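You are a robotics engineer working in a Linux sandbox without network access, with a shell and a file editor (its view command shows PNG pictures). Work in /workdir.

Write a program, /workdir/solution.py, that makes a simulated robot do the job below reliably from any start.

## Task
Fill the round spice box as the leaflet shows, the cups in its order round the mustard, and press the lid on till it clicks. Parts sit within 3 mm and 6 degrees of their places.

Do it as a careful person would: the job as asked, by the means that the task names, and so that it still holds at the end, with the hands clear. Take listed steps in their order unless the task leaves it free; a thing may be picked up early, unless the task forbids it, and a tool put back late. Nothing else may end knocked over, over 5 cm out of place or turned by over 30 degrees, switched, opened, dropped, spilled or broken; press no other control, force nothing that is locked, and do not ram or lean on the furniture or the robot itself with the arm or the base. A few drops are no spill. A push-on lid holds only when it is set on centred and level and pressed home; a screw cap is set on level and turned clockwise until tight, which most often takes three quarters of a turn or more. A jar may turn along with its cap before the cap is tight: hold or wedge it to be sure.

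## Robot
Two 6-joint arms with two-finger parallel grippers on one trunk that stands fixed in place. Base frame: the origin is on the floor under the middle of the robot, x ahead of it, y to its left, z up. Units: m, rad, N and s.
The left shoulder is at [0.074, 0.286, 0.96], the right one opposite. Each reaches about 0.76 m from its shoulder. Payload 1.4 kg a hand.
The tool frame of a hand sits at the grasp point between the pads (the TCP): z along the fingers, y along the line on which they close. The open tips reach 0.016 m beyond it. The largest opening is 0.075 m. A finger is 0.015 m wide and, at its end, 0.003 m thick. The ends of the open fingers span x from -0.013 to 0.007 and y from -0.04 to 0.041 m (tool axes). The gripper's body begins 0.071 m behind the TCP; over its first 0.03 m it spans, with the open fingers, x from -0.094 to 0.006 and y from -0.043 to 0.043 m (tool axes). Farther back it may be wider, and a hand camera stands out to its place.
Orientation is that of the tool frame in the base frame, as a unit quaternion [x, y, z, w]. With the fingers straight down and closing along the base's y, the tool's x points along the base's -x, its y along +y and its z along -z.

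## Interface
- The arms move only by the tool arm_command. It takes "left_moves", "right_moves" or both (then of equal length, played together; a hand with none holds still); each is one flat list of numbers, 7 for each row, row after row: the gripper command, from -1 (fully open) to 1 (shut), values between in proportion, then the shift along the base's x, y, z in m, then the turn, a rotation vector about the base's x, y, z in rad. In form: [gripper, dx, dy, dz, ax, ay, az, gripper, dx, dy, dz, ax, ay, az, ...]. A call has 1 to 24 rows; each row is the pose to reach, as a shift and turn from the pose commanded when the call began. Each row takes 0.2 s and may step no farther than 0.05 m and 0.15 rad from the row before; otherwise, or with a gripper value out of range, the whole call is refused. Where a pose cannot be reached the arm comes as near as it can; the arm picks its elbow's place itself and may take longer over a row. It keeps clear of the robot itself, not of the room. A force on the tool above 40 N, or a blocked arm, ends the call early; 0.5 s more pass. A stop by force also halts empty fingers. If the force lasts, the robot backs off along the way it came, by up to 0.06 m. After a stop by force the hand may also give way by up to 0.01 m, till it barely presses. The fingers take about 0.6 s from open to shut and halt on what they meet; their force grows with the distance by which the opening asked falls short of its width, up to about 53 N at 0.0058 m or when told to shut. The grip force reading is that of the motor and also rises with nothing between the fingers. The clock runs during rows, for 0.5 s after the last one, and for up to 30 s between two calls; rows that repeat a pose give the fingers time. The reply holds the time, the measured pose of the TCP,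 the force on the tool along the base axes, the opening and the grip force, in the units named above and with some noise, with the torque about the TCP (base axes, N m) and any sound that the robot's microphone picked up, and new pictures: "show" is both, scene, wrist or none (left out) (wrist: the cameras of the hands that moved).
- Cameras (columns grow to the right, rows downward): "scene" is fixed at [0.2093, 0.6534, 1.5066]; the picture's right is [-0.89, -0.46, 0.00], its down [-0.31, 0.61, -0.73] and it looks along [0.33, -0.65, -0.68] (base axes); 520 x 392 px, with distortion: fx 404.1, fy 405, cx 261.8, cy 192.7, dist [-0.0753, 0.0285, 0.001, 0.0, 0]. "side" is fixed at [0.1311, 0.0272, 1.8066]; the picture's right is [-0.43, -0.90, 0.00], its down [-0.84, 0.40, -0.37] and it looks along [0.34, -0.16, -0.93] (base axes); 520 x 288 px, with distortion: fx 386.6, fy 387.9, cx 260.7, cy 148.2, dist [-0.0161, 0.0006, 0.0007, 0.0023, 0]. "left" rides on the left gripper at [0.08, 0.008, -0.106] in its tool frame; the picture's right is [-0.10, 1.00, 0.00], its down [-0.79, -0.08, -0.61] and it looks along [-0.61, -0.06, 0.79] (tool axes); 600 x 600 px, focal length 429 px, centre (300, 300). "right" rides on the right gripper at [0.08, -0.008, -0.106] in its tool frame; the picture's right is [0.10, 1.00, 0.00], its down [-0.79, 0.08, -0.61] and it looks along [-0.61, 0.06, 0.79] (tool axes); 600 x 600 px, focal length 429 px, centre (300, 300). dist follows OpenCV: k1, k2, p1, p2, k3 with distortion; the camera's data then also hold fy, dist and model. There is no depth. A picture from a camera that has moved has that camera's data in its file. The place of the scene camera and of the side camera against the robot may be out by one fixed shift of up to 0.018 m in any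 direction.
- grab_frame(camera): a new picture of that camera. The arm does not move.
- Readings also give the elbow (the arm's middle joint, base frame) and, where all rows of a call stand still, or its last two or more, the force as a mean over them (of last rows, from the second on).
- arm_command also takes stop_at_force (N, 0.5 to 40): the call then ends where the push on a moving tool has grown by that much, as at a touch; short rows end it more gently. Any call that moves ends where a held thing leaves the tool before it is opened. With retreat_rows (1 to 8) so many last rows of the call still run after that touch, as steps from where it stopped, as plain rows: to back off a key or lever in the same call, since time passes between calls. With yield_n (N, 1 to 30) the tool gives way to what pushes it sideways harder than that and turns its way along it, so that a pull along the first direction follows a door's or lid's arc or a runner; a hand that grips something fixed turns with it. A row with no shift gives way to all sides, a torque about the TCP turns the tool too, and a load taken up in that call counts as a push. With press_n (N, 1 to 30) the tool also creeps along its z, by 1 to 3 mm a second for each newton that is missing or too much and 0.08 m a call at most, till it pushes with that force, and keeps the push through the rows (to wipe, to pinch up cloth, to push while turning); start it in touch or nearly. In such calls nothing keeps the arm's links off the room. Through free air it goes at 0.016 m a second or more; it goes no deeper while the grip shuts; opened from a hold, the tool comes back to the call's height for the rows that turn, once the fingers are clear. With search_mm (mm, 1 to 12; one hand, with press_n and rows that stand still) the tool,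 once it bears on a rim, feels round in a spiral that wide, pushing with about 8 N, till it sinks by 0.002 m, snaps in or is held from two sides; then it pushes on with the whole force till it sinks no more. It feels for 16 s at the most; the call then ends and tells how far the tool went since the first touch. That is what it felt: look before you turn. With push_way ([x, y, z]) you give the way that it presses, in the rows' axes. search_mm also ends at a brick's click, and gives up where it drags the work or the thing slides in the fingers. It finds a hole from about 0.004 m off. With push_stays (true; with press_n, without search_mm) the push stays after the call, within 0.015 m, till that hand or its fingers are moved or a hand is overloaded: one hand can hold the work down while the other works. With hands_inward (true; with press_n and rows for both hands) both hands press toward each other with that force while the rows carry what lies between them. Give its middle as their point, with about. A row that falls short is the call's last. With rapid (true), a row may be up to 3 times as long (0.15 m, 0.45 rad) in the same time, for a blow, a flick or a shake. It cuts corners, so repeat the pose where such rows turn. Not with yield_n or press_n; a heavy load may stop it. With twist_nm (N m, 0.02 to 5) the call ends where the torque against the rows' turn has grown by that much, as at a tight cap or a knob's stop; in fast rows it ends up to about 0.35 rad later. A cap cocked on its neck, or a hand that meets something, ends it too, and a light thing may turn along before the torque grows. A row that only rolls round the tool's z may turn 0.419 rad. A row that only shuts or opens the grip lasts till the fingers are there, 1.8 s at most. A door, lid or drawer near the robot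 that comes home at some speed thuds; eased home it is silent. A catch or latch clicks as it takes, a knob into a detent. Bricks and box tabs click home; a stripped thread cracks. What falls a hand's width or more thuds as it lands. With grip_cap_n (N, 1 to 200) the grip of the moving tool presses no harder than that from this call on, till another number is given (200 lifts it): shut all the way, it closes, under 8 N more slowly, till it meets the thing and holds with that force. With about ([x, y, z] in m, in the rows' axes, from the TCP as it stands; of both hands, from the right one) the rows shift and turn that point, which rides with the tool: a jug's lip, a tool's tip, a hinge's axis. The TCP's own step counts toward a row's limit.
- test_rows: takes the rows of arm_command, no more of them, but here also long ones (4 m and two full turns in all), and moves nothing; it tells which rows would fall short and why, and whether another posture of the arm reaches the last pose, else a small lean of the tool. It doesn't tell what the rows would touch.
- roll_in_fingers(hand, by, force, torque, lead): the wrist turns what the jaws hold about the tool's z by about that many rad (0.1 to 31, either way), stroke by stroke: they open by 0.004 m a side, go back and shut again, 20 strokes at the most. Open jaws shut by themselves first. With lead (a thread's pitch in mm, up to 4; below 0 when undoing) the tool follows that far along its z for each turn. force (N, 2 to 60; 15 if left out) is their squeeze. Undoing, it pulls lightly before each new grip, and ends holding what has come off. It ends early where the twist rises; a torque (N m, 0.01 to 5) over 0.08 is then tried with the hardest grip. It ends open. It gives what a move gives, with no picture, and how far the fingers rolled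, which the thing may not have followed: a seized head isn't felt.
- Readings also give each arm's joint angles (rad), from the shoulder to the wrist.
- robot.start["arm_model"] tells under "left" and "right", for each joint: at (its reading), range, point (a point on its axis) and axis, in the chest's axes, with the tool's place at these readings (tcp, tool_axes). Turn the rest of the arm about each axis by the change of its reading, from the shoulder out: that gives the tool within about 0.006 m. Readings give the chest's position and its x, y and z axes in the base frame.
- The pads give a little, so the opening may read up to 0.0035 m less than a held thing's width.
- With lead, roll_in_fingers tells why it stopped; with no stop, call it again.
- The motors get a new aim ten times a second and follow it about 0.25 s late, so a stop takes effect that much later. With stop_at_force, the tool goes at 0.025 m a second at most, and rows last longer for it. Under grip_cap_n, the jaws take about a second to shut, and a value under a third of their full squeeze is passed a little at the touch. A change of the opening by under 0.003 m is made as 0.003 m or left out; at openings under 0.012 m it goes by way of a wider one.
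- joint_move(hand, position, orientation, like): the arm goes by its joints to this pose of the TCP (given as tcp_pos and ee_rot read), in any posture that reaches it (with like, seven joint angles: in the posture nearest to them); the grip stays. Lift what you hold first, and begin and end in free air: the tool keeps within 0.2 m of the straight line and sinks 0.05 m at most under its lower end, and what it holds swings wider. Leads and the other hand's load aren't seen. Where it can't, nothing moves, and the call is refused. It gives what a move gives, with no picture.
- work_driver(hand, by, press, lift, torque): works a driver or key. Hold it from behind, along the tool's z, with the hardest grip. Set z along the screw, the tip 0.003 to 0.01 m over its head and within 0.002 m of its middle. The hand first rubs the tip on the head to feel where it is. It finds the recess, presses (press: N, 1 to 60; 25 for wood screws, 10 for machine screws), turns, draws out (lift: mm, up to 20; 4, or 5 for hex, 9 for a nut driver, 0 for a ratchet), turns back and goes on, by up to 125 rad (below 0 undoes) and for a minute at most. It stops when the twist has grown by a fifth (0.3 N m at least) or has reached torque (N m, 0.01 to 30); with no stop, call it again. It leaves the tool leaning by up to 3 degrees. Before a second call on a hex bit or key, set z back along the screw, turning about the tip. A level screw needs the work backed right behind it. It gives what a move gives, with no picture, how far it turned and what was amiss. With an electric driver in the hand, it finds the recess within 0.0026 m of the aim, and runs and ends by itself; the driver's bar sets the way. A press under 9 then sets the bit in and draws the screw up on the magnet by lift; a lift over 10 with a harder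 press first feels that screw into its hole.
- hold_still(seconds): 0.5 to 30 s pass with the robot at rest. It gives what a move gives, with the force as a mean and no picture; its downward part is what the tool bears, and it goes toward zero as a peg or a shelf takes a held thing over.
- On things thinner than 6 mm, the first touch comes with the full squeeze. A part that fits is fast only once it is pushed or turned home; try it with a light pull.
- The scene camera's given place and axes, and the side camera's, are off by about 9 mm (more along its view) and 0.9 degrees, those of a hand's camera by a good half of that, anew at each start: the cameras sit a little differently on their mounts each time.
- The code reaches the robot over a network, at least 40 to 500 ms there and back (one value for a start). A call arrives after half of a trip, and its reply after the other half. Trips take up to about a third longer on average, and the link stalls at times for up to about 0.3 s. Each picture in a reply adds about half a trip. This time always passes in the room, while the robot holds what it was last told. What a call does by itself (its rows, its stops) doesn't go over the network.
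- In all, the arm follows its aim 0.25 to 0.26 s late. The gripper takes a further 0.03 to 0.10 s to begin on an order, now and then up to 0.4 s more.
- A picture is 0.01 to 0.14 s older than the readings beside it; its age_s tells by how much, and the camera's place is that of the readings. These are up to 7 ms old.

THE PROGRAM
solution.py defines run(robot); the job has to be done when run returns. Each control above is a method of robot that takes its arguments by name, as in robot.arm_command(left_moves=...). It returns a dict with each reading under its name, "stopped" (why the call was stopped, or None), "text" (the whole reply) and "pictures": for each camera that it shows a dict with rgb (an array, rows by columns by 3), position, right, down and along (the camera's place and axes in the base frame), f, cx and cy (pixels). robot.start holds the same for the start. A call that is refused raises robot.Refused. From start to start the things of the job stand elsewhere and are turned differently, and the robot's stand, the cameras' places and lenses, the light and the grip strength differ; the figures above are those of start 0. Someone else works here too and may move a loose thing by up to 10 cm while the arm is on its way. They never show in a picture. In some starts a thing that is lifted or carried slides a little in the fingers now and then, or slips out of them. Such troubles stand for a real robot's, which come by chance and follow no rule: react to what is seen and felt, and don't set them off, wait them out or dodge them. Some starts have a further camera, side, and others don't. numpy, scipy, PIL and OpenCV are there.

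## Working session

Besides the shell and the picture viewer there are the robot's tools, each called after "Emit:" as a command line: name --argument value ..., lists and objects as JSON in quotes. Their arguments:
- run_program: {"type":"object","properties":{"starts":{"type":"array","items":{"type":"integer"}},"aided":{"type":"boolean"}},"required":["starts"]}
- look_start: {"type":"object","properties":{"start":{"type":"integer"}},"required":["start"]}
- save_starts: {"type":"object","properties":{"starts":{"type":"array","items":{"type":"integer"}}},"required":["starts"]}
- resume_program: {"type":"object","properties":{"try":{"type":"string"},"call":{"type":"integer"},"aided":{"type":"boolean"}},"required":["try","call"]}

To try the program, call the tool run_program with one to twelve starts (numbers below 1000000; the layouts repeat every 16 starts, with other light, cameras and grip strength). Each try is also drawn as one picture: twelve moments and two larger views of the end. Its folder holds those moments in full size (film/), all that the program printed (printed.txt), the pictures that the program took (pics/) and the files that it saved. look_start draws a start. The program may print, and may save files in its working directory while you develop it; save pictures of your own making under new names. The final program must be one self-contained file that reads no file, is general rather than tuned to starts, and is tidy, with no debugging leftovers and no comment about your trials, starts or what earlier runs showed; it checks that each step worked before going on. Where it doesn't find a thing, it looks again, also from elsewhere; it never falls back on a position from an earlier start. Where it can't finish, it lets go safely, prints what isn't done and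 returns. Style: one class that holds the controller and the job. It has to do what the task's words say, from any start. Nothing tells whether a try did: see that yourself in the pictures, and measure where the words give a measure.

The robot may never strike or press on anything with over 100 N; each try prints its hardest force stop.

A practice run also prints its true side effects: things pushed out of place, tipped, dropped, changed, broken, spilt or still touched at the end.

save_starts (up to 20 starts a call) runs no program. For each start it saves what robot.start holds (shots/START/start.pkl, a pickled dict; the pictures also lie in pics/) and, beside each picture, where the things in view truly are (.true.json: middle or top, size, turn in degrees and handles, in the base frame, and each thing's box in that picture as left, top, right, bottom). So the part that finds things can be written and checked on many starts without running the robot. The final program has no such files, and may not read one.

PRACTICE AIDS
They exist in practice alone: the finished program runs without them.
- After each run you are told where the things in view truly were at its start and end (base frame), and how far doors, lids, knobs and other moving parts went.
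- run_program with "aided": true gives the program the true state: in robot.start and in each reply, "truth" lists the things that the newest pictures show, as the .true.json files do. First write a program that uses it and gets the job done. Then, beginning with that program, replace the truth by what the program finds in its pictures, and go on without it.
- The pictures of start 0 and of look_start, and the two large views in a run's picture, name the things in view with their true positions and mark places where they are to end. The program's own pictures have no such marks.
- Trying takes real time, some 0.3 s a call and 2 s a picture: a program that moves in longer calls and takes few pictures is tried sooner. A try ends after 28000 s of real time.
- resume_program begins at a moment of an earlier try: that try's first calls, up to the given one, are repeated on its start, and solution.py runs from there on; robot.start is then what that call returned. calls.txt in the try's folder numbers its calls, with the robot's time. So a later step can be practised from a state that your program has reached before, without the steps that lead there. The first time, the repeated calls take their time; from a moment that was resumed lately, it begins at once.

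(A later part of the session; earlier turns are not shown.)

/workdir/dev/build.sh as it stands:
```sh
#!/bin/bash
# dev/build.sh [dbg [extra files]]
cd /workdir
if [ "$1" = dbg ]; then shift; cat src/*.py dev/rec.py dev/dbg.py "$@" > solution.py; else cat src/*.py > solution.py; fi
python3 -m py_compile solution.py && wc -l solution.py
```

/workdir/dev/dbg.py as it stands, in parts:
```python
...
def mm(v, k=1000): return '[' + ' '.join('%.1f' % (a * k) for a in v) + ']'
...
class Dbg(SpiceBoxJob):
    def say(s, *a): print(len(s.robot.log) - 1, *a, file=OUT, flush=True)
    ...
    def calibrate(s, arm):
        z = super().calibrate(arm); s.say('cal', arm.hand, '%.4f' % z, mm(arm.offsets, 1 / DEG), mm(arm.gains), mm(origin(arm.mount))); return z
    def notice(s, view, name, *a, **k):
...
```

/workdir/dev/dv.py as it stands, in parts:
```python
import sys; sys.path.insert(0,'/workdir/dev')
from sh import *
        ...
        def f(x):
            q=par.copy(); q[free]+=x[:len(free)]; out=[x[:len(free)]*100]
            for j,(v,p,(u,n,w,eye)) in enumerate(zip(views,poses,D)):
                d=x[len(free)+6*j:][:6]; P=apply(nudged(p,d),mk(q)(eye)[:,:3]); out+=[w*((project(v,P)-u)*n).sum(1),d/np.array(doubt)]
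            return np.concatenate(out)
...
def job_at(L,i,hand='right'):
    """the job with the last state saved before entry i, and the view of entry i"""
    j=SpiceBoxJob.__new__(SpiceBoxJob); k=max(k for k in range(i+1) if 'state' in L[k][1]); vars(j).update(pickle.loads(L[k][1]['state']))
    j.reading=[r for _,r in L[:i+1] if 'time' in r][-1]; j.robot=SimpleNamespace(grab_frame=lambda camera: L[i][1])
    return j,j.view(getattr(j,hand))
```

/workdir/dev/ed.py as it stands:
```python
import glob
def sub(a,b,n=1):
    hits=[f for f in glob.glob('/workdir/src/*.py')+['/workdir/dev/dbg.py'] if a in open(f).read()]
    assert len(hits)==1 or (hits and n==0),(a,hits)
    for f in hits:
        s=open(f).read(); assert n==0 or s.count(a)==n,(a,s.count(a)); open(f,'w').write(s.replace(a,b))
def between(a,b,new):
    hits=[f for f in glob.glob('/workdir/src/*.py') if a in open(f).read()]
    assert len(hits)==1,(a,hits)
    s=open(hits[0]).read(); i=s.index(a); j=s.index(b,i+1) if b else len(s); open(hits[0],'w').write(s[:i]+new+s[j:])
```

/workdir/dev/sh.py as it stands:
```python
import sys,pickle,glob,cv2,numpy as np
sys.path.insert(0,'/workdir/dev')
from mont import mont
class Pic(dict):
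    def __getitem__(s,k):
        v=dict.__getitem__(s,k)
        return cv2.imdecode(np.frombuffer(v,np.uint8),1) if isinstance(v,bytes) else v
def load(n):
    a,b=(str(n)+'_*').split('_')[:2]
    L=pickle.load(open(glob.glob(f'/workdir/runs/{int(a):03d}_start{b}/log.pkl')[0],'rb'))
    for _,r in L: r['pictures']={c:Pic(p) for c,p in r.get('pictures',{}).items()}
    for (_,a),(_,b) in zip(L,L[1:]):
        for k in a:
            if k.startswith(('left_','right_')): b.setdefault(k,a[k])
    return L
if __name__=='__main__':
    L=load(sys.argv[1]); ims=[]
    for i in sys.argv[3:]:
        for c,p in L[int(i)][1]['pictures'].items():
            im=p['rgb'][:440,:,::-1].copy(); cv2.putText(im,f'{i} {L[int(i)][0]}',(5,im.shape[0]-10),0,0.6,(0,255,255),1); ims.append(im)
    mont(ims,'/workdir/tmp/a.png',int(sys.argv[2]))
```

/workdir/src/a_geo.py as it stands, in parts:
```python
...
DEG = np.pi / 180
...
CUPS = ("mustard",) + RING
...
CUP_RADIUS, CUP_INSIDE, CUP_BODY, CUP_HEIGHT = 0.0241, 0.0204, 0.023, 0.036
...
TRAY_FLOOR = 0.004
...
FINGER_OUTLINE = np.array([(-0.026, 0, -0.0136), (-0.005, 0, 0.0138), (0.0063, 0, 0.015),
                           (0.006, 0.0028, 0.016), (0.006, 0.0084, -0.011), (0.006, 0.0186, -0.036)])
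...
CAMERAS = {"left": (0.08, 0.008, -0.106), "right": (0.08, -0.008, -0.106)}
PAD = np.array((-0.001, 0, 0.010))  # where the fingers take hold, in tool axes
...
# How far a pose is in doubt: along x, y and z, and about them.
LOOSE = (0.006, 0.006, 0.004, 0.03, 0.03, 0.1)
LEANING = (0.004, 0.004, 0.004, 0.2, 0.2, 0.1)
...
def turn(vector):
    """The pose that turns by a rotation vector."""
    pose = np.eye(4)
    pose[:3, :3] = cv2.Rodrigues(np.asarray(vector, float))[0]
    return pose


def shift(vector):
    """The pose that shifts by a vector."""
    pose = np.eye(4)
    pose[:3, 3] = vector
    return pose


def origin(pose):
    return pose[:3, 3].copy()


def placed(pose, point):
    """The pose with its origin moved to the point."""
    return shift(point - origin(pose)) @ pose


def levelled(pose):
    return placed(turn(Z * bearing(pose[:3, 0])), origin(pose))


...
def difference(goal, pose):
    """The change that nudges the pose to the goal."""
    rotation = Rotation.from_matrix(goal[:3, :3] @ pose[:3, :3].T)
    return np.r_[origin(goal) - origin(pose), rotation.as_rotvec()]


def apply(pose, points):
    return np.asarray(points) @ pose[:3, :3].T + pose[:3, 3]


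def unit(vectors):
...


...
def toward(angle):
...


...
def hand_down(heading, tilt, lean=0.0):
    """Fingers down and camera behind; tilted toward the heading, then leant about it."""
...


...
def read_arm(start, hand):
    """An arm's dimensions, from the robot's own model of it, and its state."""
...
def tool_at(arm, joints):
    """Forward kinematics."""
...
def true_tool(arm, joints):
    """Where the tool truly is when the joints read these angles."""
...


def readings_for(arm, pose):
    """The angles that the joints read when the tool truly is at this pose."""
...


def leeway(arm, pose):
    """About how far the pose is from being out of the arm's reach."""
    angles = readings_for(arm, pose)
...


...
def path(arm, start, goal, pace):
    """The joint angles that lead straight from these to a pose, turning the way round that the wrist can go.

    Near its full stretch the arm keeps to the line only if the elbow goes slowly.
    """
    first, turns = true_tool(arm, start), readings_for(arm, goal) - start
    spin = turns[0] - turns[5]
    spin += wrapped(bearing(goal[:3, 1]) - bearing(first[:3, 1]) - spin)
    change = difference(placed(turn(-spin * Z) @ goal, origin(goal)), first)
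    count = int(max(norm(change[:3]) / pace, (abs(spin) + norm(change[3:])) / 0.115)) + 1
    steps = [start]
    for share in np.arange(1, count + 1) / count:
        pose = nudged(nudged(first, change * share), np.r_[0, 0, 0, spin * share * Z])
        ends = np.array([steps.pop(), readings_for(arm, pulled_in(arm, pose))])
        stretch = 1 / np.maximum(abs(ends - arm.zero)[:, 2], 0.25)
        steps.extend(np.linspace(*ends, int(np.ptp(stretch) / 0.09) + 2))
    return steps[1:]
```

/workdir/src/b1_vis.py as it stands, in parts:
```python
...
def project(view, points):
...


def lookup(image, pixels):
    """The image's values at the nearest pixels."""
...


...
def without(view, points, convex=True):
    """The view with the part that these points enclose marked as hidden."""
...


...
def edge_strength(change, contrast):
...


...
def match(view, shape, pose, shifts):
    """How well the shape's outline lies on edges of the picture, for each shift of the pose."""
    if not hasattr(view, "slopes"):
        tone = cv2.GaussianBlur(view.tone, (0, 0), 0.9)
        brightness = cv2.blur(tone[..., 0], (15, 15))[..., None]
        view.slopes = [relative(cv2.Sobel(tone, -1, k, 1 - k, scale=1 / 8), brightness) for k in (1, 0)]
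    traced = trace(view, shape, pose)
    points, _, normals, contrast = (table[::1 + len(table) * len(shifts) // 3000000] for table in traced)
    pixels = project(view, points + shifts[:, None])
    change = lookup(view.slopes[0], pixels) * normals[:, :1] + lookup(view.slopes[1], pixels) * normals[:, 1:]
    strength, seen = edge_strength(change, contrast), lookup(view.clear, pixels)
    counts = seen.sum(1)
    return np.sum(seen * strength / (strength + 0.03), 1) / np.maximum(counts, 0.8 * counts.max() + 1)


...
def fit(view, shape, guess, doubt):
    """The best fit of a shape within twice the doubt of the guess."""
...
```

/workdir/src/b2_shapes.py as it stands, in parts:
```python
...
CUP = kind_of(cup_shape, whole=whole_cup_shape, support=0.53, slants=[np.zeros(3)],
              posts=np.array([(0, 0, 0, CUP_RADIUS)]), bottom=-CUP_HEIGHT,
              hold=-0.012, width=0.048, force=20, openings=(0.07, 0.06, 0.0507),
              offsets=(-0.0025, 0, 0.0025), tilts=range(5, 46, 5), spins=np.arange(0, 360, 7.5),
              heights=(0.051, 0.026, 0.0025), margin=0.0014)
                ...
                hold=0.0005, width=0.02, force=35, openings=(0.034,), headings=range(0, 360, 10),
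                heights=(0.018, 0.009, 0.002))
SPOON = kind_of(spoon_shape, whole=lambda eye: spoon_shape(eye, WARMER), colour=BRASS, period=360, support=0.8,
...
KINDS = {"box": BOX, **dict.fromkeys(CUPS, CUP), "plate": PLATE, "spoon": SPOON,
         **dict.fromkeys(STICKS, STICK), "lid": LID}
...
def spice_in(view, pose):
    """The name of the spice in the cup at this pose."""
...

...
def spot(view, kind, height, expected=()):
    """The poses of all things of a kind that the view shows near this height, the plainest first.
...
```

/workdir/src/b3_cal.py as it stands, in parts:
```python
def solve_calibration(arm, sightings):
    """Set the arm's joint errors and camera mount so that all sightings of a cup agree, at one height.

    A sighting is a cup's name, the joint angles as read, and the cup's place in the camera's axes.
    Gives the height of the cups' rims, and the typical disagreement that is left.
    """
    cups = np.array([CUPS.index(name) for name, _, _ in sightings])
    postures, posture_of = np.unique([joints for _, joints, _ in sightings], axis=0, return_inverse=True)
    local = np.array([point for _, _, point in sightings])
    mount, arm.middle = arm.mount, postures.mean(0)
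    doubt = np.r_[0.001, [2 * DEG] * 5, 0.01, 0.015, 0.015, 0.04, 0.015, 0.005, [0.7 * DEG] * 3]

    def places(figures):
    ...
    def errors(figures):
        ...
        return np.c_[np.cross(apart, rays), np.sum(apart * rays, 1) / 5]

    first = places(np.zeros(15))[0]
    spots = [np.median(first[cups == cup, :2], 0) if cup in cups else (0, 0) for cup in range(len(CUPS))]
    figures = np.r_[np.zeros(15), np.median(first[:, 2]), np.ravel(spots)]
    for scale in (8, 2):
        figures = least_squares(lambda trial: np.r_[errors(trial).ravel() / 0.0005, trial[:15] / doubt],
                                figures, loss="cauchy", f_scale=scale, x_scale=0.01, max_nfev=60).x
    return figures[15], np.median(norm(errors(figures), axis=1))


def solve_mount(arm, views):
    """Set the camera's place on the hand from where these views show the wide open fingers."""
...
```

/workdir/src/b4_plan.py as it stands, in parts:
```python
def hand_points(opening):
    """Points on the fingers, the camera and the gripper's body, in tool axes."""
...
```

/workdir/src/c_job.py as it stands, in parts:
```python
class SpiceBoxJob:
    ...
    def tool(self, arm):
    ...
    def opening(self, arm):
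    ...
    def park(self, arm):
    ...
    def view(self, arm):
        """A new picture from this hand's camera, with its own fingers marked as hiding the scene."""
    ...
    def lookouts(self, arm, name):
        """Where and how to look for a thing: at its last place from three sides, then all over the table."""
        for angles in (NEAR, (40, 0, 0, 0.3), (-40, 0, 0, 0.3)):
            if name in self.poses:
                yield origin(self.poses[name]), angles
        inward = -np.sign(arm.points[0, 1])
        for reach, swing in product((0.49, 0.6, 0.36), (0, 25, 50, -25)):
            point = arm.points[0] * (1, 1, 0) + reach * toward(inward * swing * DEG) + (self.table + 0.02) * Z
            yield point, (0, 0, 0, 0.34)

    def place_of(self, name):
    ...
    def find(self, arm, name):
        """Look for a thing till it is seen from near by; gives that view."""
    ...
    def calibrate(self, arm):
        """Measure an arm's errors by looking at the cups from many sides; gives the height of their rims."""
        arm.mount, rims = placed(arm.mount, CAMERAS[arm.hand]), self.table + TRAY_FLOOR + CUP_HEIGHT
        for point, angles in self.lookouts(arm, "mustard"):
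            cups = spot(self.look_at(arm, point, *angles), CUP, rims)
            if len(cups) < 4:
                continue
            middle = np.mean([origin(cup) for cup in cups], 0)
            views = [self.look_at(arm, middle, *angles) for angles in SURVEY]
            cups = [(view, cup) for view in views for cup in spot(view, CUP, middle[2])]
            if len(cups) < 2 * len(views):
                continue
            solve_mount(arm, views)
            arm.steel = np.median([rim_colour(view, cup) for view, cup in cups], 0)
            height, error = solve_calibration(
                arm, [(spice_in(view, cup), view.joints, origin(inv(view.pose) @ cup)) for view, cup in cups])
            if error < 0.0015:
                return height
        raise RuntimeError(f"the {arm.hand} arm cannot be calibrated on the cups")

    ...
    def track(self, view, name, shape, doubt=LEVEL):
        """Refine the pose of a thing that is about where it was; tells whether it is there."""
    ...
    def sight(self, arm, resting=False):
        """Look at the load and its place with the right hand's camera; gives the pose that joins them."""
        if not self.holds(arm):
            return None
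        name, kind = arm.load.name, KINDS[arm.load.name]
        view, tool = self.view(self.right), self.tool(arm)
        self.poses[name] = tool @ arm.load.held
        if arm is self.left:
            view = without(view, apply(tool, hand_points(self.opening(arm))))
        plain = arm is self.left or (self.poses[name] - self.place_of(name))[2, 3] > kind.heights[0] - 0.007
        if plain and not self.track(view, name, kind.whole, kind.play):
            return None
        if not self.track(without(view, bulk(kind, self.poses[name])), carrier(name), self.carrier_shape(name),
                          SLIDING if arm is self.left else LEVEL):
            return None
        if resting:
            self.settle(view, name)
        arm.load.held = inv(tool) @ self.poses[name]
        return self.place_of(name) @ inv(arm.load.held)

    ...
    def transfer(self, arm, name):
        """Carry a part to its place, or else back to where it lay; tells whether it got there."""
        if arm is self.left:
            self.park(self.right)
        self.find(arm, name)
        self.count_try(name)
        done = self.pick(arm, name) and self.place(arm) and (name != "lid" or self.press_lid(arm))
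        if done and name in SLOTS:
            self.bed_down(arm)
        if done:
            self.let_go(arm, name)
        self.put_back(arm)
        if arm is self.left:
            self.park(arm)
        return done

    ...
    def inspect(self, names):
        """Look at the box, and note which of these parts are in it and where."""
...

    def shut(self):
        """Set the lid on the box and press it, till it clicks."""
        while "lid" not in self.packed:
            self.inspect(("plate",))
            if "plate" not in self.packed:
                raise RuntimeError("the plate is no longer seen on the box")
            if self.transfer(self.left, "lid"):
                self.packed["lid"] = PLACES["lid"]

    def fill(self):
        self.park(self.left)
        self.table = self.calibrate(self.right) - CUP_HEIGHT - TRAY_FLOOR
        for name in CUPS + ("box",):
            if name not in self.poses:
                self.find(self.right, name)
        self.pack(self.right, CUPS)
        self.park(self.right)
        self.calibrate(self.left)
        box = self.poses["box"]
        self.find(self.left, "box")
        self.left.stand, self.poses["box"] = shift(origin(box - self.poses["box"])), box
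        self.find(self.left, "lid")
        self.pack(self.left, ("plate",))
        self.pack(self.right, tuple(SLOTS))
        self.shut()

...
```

```bash
cd /workdir && cp -r src tmp/src_035 && cat > tmp/e1.py <<'E'
import sys; sys.path.insert(0,'/workdir/dev')
from ed import *
sub("true_tool(arm, start), readings_for(arm, goal) - start","true_tool(arm, start), (readings_for(arm, goal) - start) * arm.sign")
sub("""        steps.extend(np.linspace(*ends, int(np.ptp(stretch) / 0.09) + 2))
""","""        step = difference(tool_at(arm, ends[1]), tool_at(arm, ends[0]))
        parts = max(np.ptp(stretch) / 0.09, norm(step[:3]) / 0.04, norm(step[3:]) / 0.12)
        steps.extend(np.linspace(*ends, int(parts) + 2))
""")
sub("""    pixels = project(view, points + shifts[:, None])
    change = lookup(view.slopes[0], pixels) * normals[:, :1] + lookup(view.slopes[1], pixels) * normals[:, 1:]
    strength, seen = edge_strength(change, contrast), lookup(view.clear, pixels)
    counts = seen.sum(1)
    return np.sum(seen * strength / (strength + 0.03), 1) / np.maximum(counts, 0.8 * counts.max() + 1)
""","""    sums = []
    for batch in np.array_split(shifts, 1 + len(shifts) // 500):
        pixels = project(view, points + batch[:, None])
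        change = lookup(view.slopes[0], pixels) * normals[:, :1] + lookup(view.slopes[1], pixels) * normals[:, 1:]
        strength, seen = edge_strength(change, contrast), lookup(view.clear, pixels)
        sums.append([np.sum(seen * strength / (strength + 0.03), 1), seen.sum(1)])
    scores, counts = np.hstack(sums)
    return scores / np.maximum(counts, 0.8 * counts.max() + 1)
""")
sub("Gives the height of the cups' rims, and the typical disagreement that is left.","Gives the place of each cup that was seen, and the typical disagreement that is left.")
sub("    return figures[15], np.median(norm(errors(figures), axis=1))",
"""    spots = {CUPS[cup]: np.r_[figures[16:].reshape(-1, 2)[cup], figures[15]] for cup in cups}
    return spots, np.median(norm(errors(figures), axis=1))""")
sub("by looking at the cups from many sides; gives the height of their rims.","by looking at the cups from many sides; gives where it has seen them.")
sub("height, error = solve_calibration(","spots, error = solve_calibration(")
sub("                return height\n","                return spots\n")
sub("""        self.table = self.calibrate(self.right) - CUP_HEIGHT - TRAY_FLOOR
""","""        self.table = min(rim[2] for rim in self.calibrate(self.right).values()) - CUP_HEIGHT - TRAY_FLOOR
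""")
sub("""        self.calibrate(self.left)
        box = self.poses["box"]
        self.find(self.left, "box")
        self.left.stand, self.poses["box"] = shift(origin(box - self.poses["box"])), box
""","""        spots = self.calibrate(self.left)
        self.left.stand = shift(np.median([origin(self.poses[cup]) - spots[cup] for cup in spots], 0))
""")
sub("product((0.49, 0.6, 0.36)","product((0.49, 0.38, 0.6)")
sub("""        plain = arm is self.left or (self.poses[name] - self.place_of(name))[2, 3] > kind.heights[0] - 0.007
        if plain and not self.track(view, name, kind.whole, kind.play):
            return None
""","""        high = (self.poses[name] - self.place_of(name))[2, 3] > kind.heights[0] - 0.007
        doubt = ROUGH if high and arm is self.left else kind.play
        if (high or arm is self.left) and not self.track(view, name, kind.whole, doubt):
            return None
""")
sub("LOOSE = (0.006,","ROUGH = (0.012, 0.012, 0.005, 0.03, 0.03, 0.05)\nLOOSE = (0.006,")
sub("heights=(0.018, 0.009, 0.002))","heights=(0.026, 0.01, 0.002))")
sub("z = super().calibrate(arm); s.say('cal', arm.hand, '%.4f' % z,","z = super().calibrate(arm); s.say('cal', arm.hand, len(z), mm(np.median([origin(s.poses[c]) - z[c] if c in s.poses else z[c] for c in z], 0)),")
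E
python3 tmp/e1.py && dev/build.sh dbg && cat > tmp/pt.py <<'E'
exec(open('/workdir/dev/dv.py').read())
import time
start=pickle.load(open('/workdir/shots/0/start.pkl','rb'))
rng=np.random.default_rng(0)
for h in ('left','right'):
    arm=read_arm(start,h); print(h,arm.sign); W=[]
    def rp():
        while True:
            inward=-np.sign(arm.points[0,1]); sw=inward*rng.uniform(-30,60)*DEG
            p=arm.points[0]*(1,1,0)+rng.uniform(.25,.6)*toward(sw)+rng.uniform(.84,1.0)*Z
            T=placed(hand_down(sw,rng.uniform(0,35)*DEG)@turn(Z*rng.uniform(-100,100)*DEG),p)
            if leeway(arm,T)>0.002: return T
    for k in range(300):
        a,b=rp(),rp(); q=[readings_for(arm,a)]; q+=path(arm,q[0],b,.035); T=[tool_at(arm,x) for x in q]
        d=np.array([difference(x,y) for x,y in zip(T,T[1:])]); P_=np.array([origin(t) for t in T]); u=unit(P_[-1]-P_[0])
        q=np.array(q)
        W.append((norm(d[:,:3],axis=1).max(),norm(d[:,3:],axis=1).max(),norm(np.cross(P_-P_[0],u),axis=1).max(),-np.minimum(q-arm.limits[:,0],arm.limits[:,1]-q).min(),len(q)))
    W=np.array(W); np.set_printoptions(precision=3); print(W.max(0),np.percentile(W,95,axis=0),(W[:,2]>.01).sum())
E
python3 tmp/pt.py 2>&1 | cut -c1-200
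```

```text
1354 solution.py
left [-1.  1.  1.  1.  1. -1.]
[ 0.035  0.111  0.002 -0.04  64.   ] [ 0.035  0.102  0.001 -0.136 37.05 ] 0
right [ 1.  1.  1.  1. -1.  1.]
[ 0.035  0.113  0.012 -0.041 70.   ] [ 0.034  0.101  0.001 -0.14  37.05 ] 1
```

```bash
cd /workdir && cat > tmp/rt.py <<'E'
exec(open('/workdir/dev/dv.py').read())
import time
np.set_printoptions(precision=1)
rng=np.random.default_rng(0)
for s in sys.argv[1:]:
    L=load('35_'+s)
    I=[i for i,(t,r) in enumerate(L) if 'sight' in t and r['call'][0]=='grab_frame' and 'left_moves' in L[i-1][1]['call'][1]]
    firsts=[i for i in I if i-2 not in I]
    # new tie
    C=[i for i,(t,r) in enumerate(L) if 'calibrate' in t and 'left' in r['pictures'] and i>0][-9:]
    j,_=job_at(L,C[0],'left'); arm=j.left; arm.mount=placed(arm.mount,CAMERAS['left']); views=[]
    for i in C:
        j.reading=[r for _,r in L[:i+1] if 'time' in r][-1]; j.robot=SimpleNamespace(grab_frame=lambda camera: L[i][1]); views.append(j.view(arm))
    cups=[(v,c) for v in views for c in spot(v,CUP,.783)]; solve_mount(arm,views)
    spots,e=solve_calibration(arm,[(spice_in(v,c),v.joints,origin(inv(v.pose)@c)) for v,c in cups])
    arm.stand=shift(np.median([origin(j.poses[c])-spots[c] for c in spots],0))
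    for i,name in ((firsts[0],'plate'),(firsts[-1],'lid')):
        k,view=job_at(L,i); old=origin(k.left.stand); k.left=arm; kind=KINDS[name]; tool=k.tool(arm)
        view=without(view,apply(tool,hand_points(k.opening(arm))))
        tip=apply(tool,PAD); low=apply(tool,FINGER_OUTLINE)[:,2].min()
        g=placed(levelled(k.place_of(name)),np.r_[tip[:2],low-kind.hold])
        t=time.time(); f=fit(view,kind.whole,g,ROUGH); t=time.time()-t
        E=[]
        for n in range(6):
            d=np.r_[.018*toward(rng.uniform(0,7))[:2],rng.uniform(-.005,.005)]
            E.append(norm(origin(fit(view,kind.whole,shift(d)@placed(g,origin(f.pose)),ROUGH).pose-f.pose))*1000)
        print(s,name,'new-old stand',(origin(arm.stand)-old)*1000,'seen-guess',origin(f.pose-g)*1000,'%.2f/%.2f %.1fs'%(f.support,f.seen,t),np.array(E),flush=True)
E
(timeout 540 python3 tmp/rt.py 313 304 305 308 309 > tmp/o1.txt 2>&1 &  timeout 540 python3 tmp/rt.py 311 314 315 317 318 > tmp/o2.txt 2>&1; wait); cat tmp/o1.txt tmp/o2.txt | cut -c1-200
```

```text
313 plate new-old stand [ 8.9 -4.4 -9.1] seen-guess [-0.4  1.5 -2.2] 0.79/0.65 0.6s [0.3 0.4 0.3 0.3 0.4 0.4]
313 lid new-old stand [ 8.9 -4.4 -9.1] seen-guess [-1.1  4.1 -3.7] 0.69/0.66 0.5s [7.  7.6 5.5 1.8 6.6 3. ]
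304 plate new-old stand [-0.2 -0.3  1.6] seen-guess [-0.5  2.8 -2.8] 0.76/0.69 0.6s [1.  1.5 1.2 0.2 0.2 0.1]
304 lid new-old stand [-0.2 -0.3  1.6] seen-guess [-1.3  1.9 -0.4] 0.80/0.66 0.4s [1.1 4.2 3.6 3.9 1.7 1.6]
305 plate new-old stand [-0.6 -0.7  2.9] seen-guess [-1.6  2.  -2.1] 0.77/0.67 0.5s [0.6 0.1 0.  0.  0.5 0.5]
305 lid new-old stand [-0.6 -0.7  2.9] seen-guess [-2.4  2.3 -2. ] 0.92/0.66 0.4s [ 0.1  0.1  2.  11.8  0.1  0. ]
308 plate new-old stand [-1.1 -0.1  1.3] seen-guess [-1.3  0.3 -0.2] 0.76/0.65 0.6s [0.  1.2 0.4 0.2 0.8 0.6]
308 lid new-old stand [-1.1 -0.1  1.3] seen-guess [-2.8  2.8 -3.7] 0.73/0.64 0.5s [ 2.9  3.   4.  16.9  3.9  5.8]
309 plate new-old stand [-0.3 -0.1  0.4] seen-guess [-0.9  2.6 -2.1] 0.75/0.67 0.5s [1.5 0.6 0.2 0.7 0.2 0.7]
309 lid new-old stand [-0.3 -0.1  0.4] seen-guess [-2.9  1.5 -0.7] 0.93/0.62 0.5s [0.  9.4 5.7 0.  9.  6.8]
311 plate new-old stand [-0.1 -0.5  1.5] seen-guess [ 2.1  2.4 -1.6] 0.77/0.69 0.6s [0.2 0.1 0.1 0.2 0.2 0.1]
311 lid new-old stand [-0.1 -0.5  1.5] seen-guess [-0.4  1.3  1.9] 0.94/0.61 0.5s [7.3 6.5 0.1 0.  7.  0.1]
314 plate new-old stand [ 0.2 -0.4  0.7] seen-guess [-0.1  3.1 -3.3] 0.79/0.67 0.6s [0.2 1.4 0.5 0.2 0.3 0.1]
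314 lid new-old stand [ 0.2 -0.4  0.7] seen-guess [-2.5  1.1 -2.5] 0.88/0.68 0.5s [0.2 0.8 0.9 1.8 0.5 0.5]
315 plate new-old stand [ 0.5 -1.4  0.8] seen-guess [-0.8  2.1 -1.8] 0.79/0.67 0.6s [0.4 0.3 0.4 0.  0.3 0.3]
315 lid new-old stand [ 0.5 -1.4  0.8] seen-guess [-1.6  0.4  0.4] 0.87/0.60 0.5s [ 3.3  0.1  1.1 12.8  9.   0.2]
317 plate new-old stand [-0.5 -0.6  0.4] seen-guess [-3.   3.5 -1.9] 0.79/0.65 0.6s [0.1 0.1 1.4 0.3 0.4 0.1]
317 lid new-old stand [-0.5 -0.6  0.4] seen-guess [-1.3  2.  -2.5] 0.79/0.62 0.5s [ 1.1  0.1 12.2  2.9  2.9 16.2]
318 plate new-old stand [-0.8  0.4  2.2] seen-guess [-3.1  0.9 -2.3] 0.77/0.69 0.6s [1.2 0.1 0.6 0.2 0.7 0.2]
318 lid new-old stand [-0.8  0.4  2.2] seen-guess [ 0.7  1.1 -1.4] 0.78/0.70 0.5s [2.1 2.2 3.4 2.  3.6 1.6]
```

```bash
cd /workdir && cat > tmp/e2.py <<'E'
import sys; sys.path.insert(0,'/workdir/dev')
from ed import *
sub("""        high = (self.poses[name] - self.place_of(name))[2, 3] > kind.heights[0] - 0.007
        doubt = ROUGH if high and arm is self.left else kind.play
        if (high or arm is self.left) and not self.track(view, name, kind.whole, doubt):
            return None
""","""        plain = arm is self.left or (self.poses[name] - self.place_of(name))[2, 3] > kind.heights[0] - 0.007
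        if plain and not self.track(view, name, kind.whole, kind.play):
            return None
""")
sub("ROUGH = (0.012, 0.012, 0.005, 0.03, 0.03, 0.05)\n","")
sub("heights=(0.026, 0.01, 0.002))","heights=(0.02, 0.009, 0.002))")
sub("""        self.park(self.right)
        spots = self.calibrate(self.left)
        self.left.stand = shift(np.median([origin(self.poses[cup]) - spots[cup] for cup in spots], 0))
""","""        self.join_left()
""")
sub("""    def shut(self):
""",'''    def join_left(self):
        """Calibrate the left arm on the packed cups, and make it agree with the right one on where they are."""
        for _ in range(3):
            box = self.poses["box"]
            self.park(self.right)
            spots = self.calibrate(self.left)
            self.park(self.left)
            self.inspect(CUPS)
            if norm(origin(self.poses["box"] - box)) < 0.005:
                self.left.stand = shift(np.median([origin(self.poses[cup]) - spots[cup] for cup in spots], 0))
                return
        raise RuntimeError("the box does not stay where it is")

    def shut(self):
''')
E
python3 tmp/e2.py && dev/build.sh dbg; grep -H 'PRESS 2\|PRESS 3' runs/035_*/dbg.txt | cut -c10-120; echo; grep -n -A9 NUDGE runs/035_start318/dbg.txt | grep -E 'NUDGE|cup|fingers 0.0[12]' | cut -c1-90 | head -50
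```

```text
1363 solution.py
start304/dbg.txt:515 PRESS 28 {} True [0.4225, -0.0287, 0.8299] [-4.9, 4.5, 21.4]
start305/dbg.txt:534 PRESS 28 {} True [0.4274, 0.0583, 0.8258] [-6.9, 4.5, 23.2]
start308/dbg.txt:633 PRESS 28 {} True [0.4202, -0.0101, 0.8329] [-2.8, 1.8, 22.1]
start309/dbg.txt:608 PRESS 28 {} True [0.428, -0.0143, 0.832] [-5.6, 5.7, 21.4]
start311/dbg.txt:568 PRESS 28 {} True [0.4185, -0.0421, 0.832] [-4.4, 4.0, 21.7]
start314/dbg.txt:560 PRESS 28 {} True [0.4118, -0.0084, 0.8374] [-3.1, 3.4, 22.2]
start315/dbg.txt:563 PRESS 28 {} True [0.3893, 0.0451, 0.8382] [-5.9, 3.7, 24.2]
start317/dbg.txt:639 PRESS 28 {} True [0.4291, 0.0271, 0.8323] [-4.3, 2.5, 16.2]
start318/dbg.txt:698 PRESS 28 {} True [0.4397, 0.088, 0.8293] [-7.8, 5.0, 23.6]

52:125 NUDGE mustard try 1 [1.0 1.1 0.0]
53-129    cup [2.4 0.6 0.0] 0.93/0.87 
55-131    cup [1.0 1.0 -0.0] 0.94/0.76 
57-133    cup [1.0 1.0 -0.0] 0.92/0.74 
59-135 fingers 0.016 0.016 0.2
61-137    cup [-2.6 1.2 -0.0] 0.94/0.69 
66:141 NUDGE mustard try 2 [-1.7 0.6 0.0]
67-144    cup [-1.8 0.4 -0.0] 0.96/0.88 
69-146    cup [-1.8 0.4 -0.0] 0.93/0.78 
71-148    cup [-1.9 0.4 -0.0] 0.95/0.75 
73-150 fingers 0.016 0.0157 0.0
75-152    cup [-1.9 0.5 -0.0] 0.97/0.71 
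92:167 NUDGE urad dal try 1 [-3.2 0.1 0.0]
93-170    cup [-1.6 0.4 -0.0] 0.84/0.85 
95-172    cup [-1.6 0.5 -0.0] 0.88/0.85 
97-174    cup [-1.6 0.5 0.0] 0.81/0.77 
99-176    cup [-1.7 0.5 0.0] 0.79/0.74 
101-178 fingers 0.016 0.016 0.1
206:329 NUDGE turmeric try 1 [-0.7 1.6 -0.0]
207-332    cup [-0.8 1.5 -0.0] 0.98/1.00 
209-334    cup [-0.9 1.5 -0.0] 0.90/0.79 
211-336    cup [-0.9 1.5 -0.0] 0.97/0.77 
213-338 fingers 0.016 0.016 0.0
215-340    cup [-1.6 0.4 -0.0] 0.88/0.73 
227:346 NUDGE turmeric try 2 [-1.8 -1.1 -0.0]
228-350    cup [-1.8 -1.2 0.0] 0.94/0.93 
230-352    cup [-1.8 -1.2 0.0] 0.91/0.74 
232-354    cup [-1.8 -1.2 0.0] 0.92/0.72 
234-356    cup [-1.8 -1.2 0.0] 0.87/0.72 
236-358 fingers 0.016 0.016 0.2
250:368 NUDGE fennel try 1 [-3.5 -0.1 -0.0]
251-371    cup [-3.5 -0.1 0.0] 0.89/0.88 
253-373    cup [-3.5 -0.1 0.0] 0.87/0.77 
255-375    cup [-3.6 -0.1 0.0] 0.83/0.75 
257-377 fingers 0.016 0.016 0.1
259-379    cup [-3.5 -0.0 0.0] 0.84/0.69 
295:415 NUDGE urad dal try 2 [-2.1 2.6 0.0]
296-418    cup [-2.3 2.6 -0.0] 0.81/0.88 
298-420    cup [-2.2 2.6 -0.0] 0.77/0.77 
300-422    cup [-2.2 2.6 -0.0] 0.75/0.77 
302-424 fingers 0.016 0.016 0.0
304-426    cup [-2.3 2.6 -0.0] 0.72/0.70 
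323:439 NUDGE fennel try 2 [2.3 -0.6 -0.0]
324-442    cup [2.3 -0.6 0.0] 0.87/0.89 
326-444    cup [2.3 -0.7 -0.0] 0.85/0.77 
328-446    cup [2.3 -0.6 -0.0] 0.86/0.70 
330-448    cup [2.3 -0.6 0.0] 0.85/0.72 
332-450 fingers 0.016 0.016 0.0
```

```bash
cd /workdir && for s in 317 318; do echo == $s; grep -E 'NUDGE|   cup|fingers 0.0[12]|packed .* False' runs/035_start$s/dbg.txt | sed -E 's/\]\[.*//; s/(fingers 0\.[0-9]{1,4})[0-9]*/\1/; s/ +/ /g; s/\] 0.*/]/' | cut -d' ' -f2- | tr '\n' ';' | sed 's/NUDGE/\nNUDGE/g' | cut -c1-420; echo; done
```

```text
== 317
fingers 0.01 0.0118 0.0;packed mustard False [-2.4 0.4 0.0;
NUDGE mustard try 1 [1.8 1.6 0.0];cup [1.7 1.4 -0.0];cup [1.7 1.4 0.0];cup [1.6 1.5 0.0];fingers 0.016 0.0163 0.1;cup [1.6 1.5 -0.0];fingers 0.0193 0.0198 0.0;cup [-0.4 1.3 0.0];fingers 0.0201 0.0198 0.1;cup [-0.4 1.3 0.0];fingers 0.0209 0.0205 0.1;cup [-0.4 1.3 -0.0];fingers 0.0217 0.022 0.2;cup [-1.6 0.9 0.0];packed mustard False [0.2 -1.7 -0.0;
NUDGE mustard try 2 [-1.5 0.9 -0.0];cup [-1.5 0.8 -0.0];cup [-1.5 0.8 0.0];cup [-1.5 0.8 -0.0];fingers 0.016 0.016 0.0;cup [-1.5 0.8 -0.0];fingers 0.0185 0.0182 0.0;cup [-1.0 0.3 -0.0] 1.00/0.71 ;fingers 0.0200 0.0205 0.1;cup [-0.3 0.2 -0.0] 1.00/0.70 ;packed turmeric False [1.4 0.0 0.0;
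NUDGE turmeric try 1 [-0.9 -1.1 -0.0];cup [-1.0 -1.2 -0.0];cup [-1.0 -1.1 -0.0];cup [-1.0 -1.1 -0.0];fingers 0.016 0.0163 0.1;cup [-1.0 -1.1 -0.0];fingers 0.0182 0.0179 0.0;cup [-1.0 -1.1 -0.0];fingers 0.0205 0.0209 0.1;cup [-0.5 -0.9 -0.0];fingers 0.0221 0.0217 0.0;cup [-0.5 -0.9 -0.0];fingers 0.0237 0.0236 0.1;cup [0.2 -0.7 -0.0];fingers 0.0243 0.0239 0.0;cup [0.6 -0.6 -0.0];packed chilli False [0.7 -1.3 -0.0;
NUDGE chilli try 1 [-1.4 0.3 0.0];cup [-1.4 0.4 0.0];cup [-1.4 0.3 0.0];cup [-1.4 0.3 0.0];cup [-1.4 0.4 -0.0];cup [-1.4 0.3 0.0] 1.00/0.73 ;fingers 0.016 0.016 0.0;cup [-1.4 0.3 -0.0];fingers 0.0181 0.0182 0.0;cup [-1.4 0.4 0.0];fingers 0.0203 0.0201 0.1;cup [-1.4 0.3 0.0];fingers 0.0224 0.0228 0.0;cup [-0.8 0.0 -0.0];fingers 0.0236 0.0236 0.1;cup [-0.3 -0.2 0.0];packed urad dal False [-1.8 -2.7 -0.0;
NUDGE urad dal try 1 [-1.0 3.1 0.0];cup [-1.0 3.2 0.0];cup [-1.0 3.2 0.0];fingers 0.016 0.016 0.0;cup [-1.1 2.7 0.0];fingers 0.0203 0.0205 0.0;cup [-0.5 0.1 0.0];fingers 0.0135 0.0129 0.0;fingers 0.0135 0.0129 0.1;fingers 0.0175 0.0175 0.1;fingers 0.0175 0.0175 0.1;fingers 0.0175 0.0171 0.0;fingers 0.0175 0.0171 0.0;fingers 0.0175 0.0171 0.0;

== 318
fingers 0.01 0.0122 0.0;fingers 0.01 0.015 0.1;packed mustard False [-1.4 0.2 0.0;packed urad dal False [0.8 -1.4 -0.0;
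NUDGE mustard try 1 [1.0 1.1 0.0];cup [2.4 0.6 0.0];cup [1.0 1.0 -0.0];cup [1.0 1.0 -0.0];fingers 0.016 0.016 0.2;cup [-2.6 1.2 -0.0];packed mustard False [0.5 -1.8 -0.0;packed urad dal False [1.7 -3.0 -0.0;
NUDGE mustard try 2 [-1.7 0.6 0.0];cup [-1.8 0.4 -0.0];cup [-1.8 0.4 -0.0];cup [-1.9 0.4 -0.0];fingers 0.016 0.0157 0.0;cup [-1.9 0.5 -0.0];fingers 0.0188 0.0186 0.1;cup [-1.9 0.5 -0.0];fingers 0.0217 0.0221 0.1;cup [-1.5 0.2 -0.0];fingers 0.0240 0.0237 0.1;cup [-1.1 -0.1 -0.0];fingers 0.0255 0.0253 0.1;cup [-0.4 -0.6 -0.0];packed urad dal False [1.6 -2.8 -0.0;
NUDGE urad dal try 1 [-3.2 0.1 0.0];cup [-1.6 0.4 -0.0];cup [-1.6 0.5 -0.0];cup [-1.6 0.5 0.0];cup [-1.7 0.5 0.0];fingers 0.016 0.016 0.1;cup [-1.7 0.4 -0.0];fingers 0.0185 0.0189 0.0;cup [-1.7 0.5 0.0];fingers 0.0210 0.0205 0.1;cup [-1.6 0.6 0.0];fingers 0.0235 0.023 0.1;cup [-0.6 0.8 -0.0];fingers 0.0245 0.0246 0.0;cup [0.1 1.0 -0.0];packed turmeric False [-0.9 -1.4 -0.0;packed fennel False [2.1 -3.0 -0.0;
NUDGE turmeric try 1 [-0.7 1.6 -0.0];cup [-0.8 1.5 -0.0];cup [-0.9 1.5 -0.0];cup [-0.9 1.5 -0.0];fingers 0.016 0.016 0.0;cup [-1.6 0.4 -0.0];fingers 0.0175 0.0176 0.0;cup [-2.0 -1.3 -0.0];packed turmeric False [1.9 -0.9 -0.0;packed fennel False [2.1 -3.0 -0.0;
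NUDGE turmeric try 2 [-1.8 -1.1 -0.0];cup [-1.8 -1.2 0.0];cup [-1.8 -1.2 0.0];cup [-1.8 -1.2 0.0];cup [-1.8 -1.2 0.0];fingers 0.016 0.016 0.2;cup [-1.8 -1.2 0.0];fingers 0.0192 0.0189 0.1;cup [-0.1 -0.5 0.0];packed fennel False [1.9 -2.9 -0.0;
NUDGE fennel try 1 [-3.5 -0.1 -0.0];cup [-3.5 -0.1 0.0];cup [-3.5 -0.1 0.0];cup [-3.6 -0.1 0.0];fingers 0.016 0.016 0.1;cup [-3.5 -0.0 0.0];fingers 0.0213 0.0211 0.1;cup [-2.0 -0.6 0.0];fingers 0.0243 0.0246 0.2;cup [-0.3 0.0 0.0];packed urad dal False [-1.1 -3.2 -0.0;packed fennel False [-0.8 2.3 0.0;
NUDGE urad dal try 2 [-2.1 2.6 0.0];cup [-2.3 2.6 -0.0];cup [-2.2 2.6 -0.0];cup [-2.2 2.6 -0.0];fingers 0.016 0.016 0.0;cup [-2.3 2.6 -0.0];fingers 0.0212 0.0211 0.0;cup [-0.6 0.4 -0.0];fingers 0.0222 0.0221 0.0;cup [-0.5 0.2 -0.0];fingers 0.0229 0.0227 0.2;cup [-0.2 -0.1 -0.0];packed fennel False [-0.7 2.3 0.0;
NUDGE fennel try 2 [2.3 -0.6 -0.0];cup [2.3 -0.6 0.0];cup [2.3 -0.7 -0.0];cup [2.3 -0.6 -0.0];cup [2.3 -0.6 0.0];fingers 0.016 0.016 0.0;cup [2.3 -0.6 -0.0];fingers 0.0195 0.0198 0.0;cup [0.5 -0.8 0.0];fingers 0.0205 0.0208 0.0;cup [0.4 -0.7 0.0];fingers 0.0214 0.0218 0.1;cup [0.7 -1.0 0.0];fingers 0.0228 0.023 0.1;cup [0.1 -0.7 0.0];fingers 0.0135 0.0138 0.1;fingers 0.0135 0.0138 0.1;fingers 0.0175 0.0173 0.0;finger
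```

```bash
cd /workdir && python3 -c "
import sys; sys.path.insert(0,'dev')
from ed import *
sub('arm.opening, opening = 0, 0.016','arm.opening, opening = 0, 0.0135')" && dev/build.sh dbg && df -h . | tail -1
```

```text
1363 solution.py
/dev/vda        252G  9.8G   72G  12% /
```

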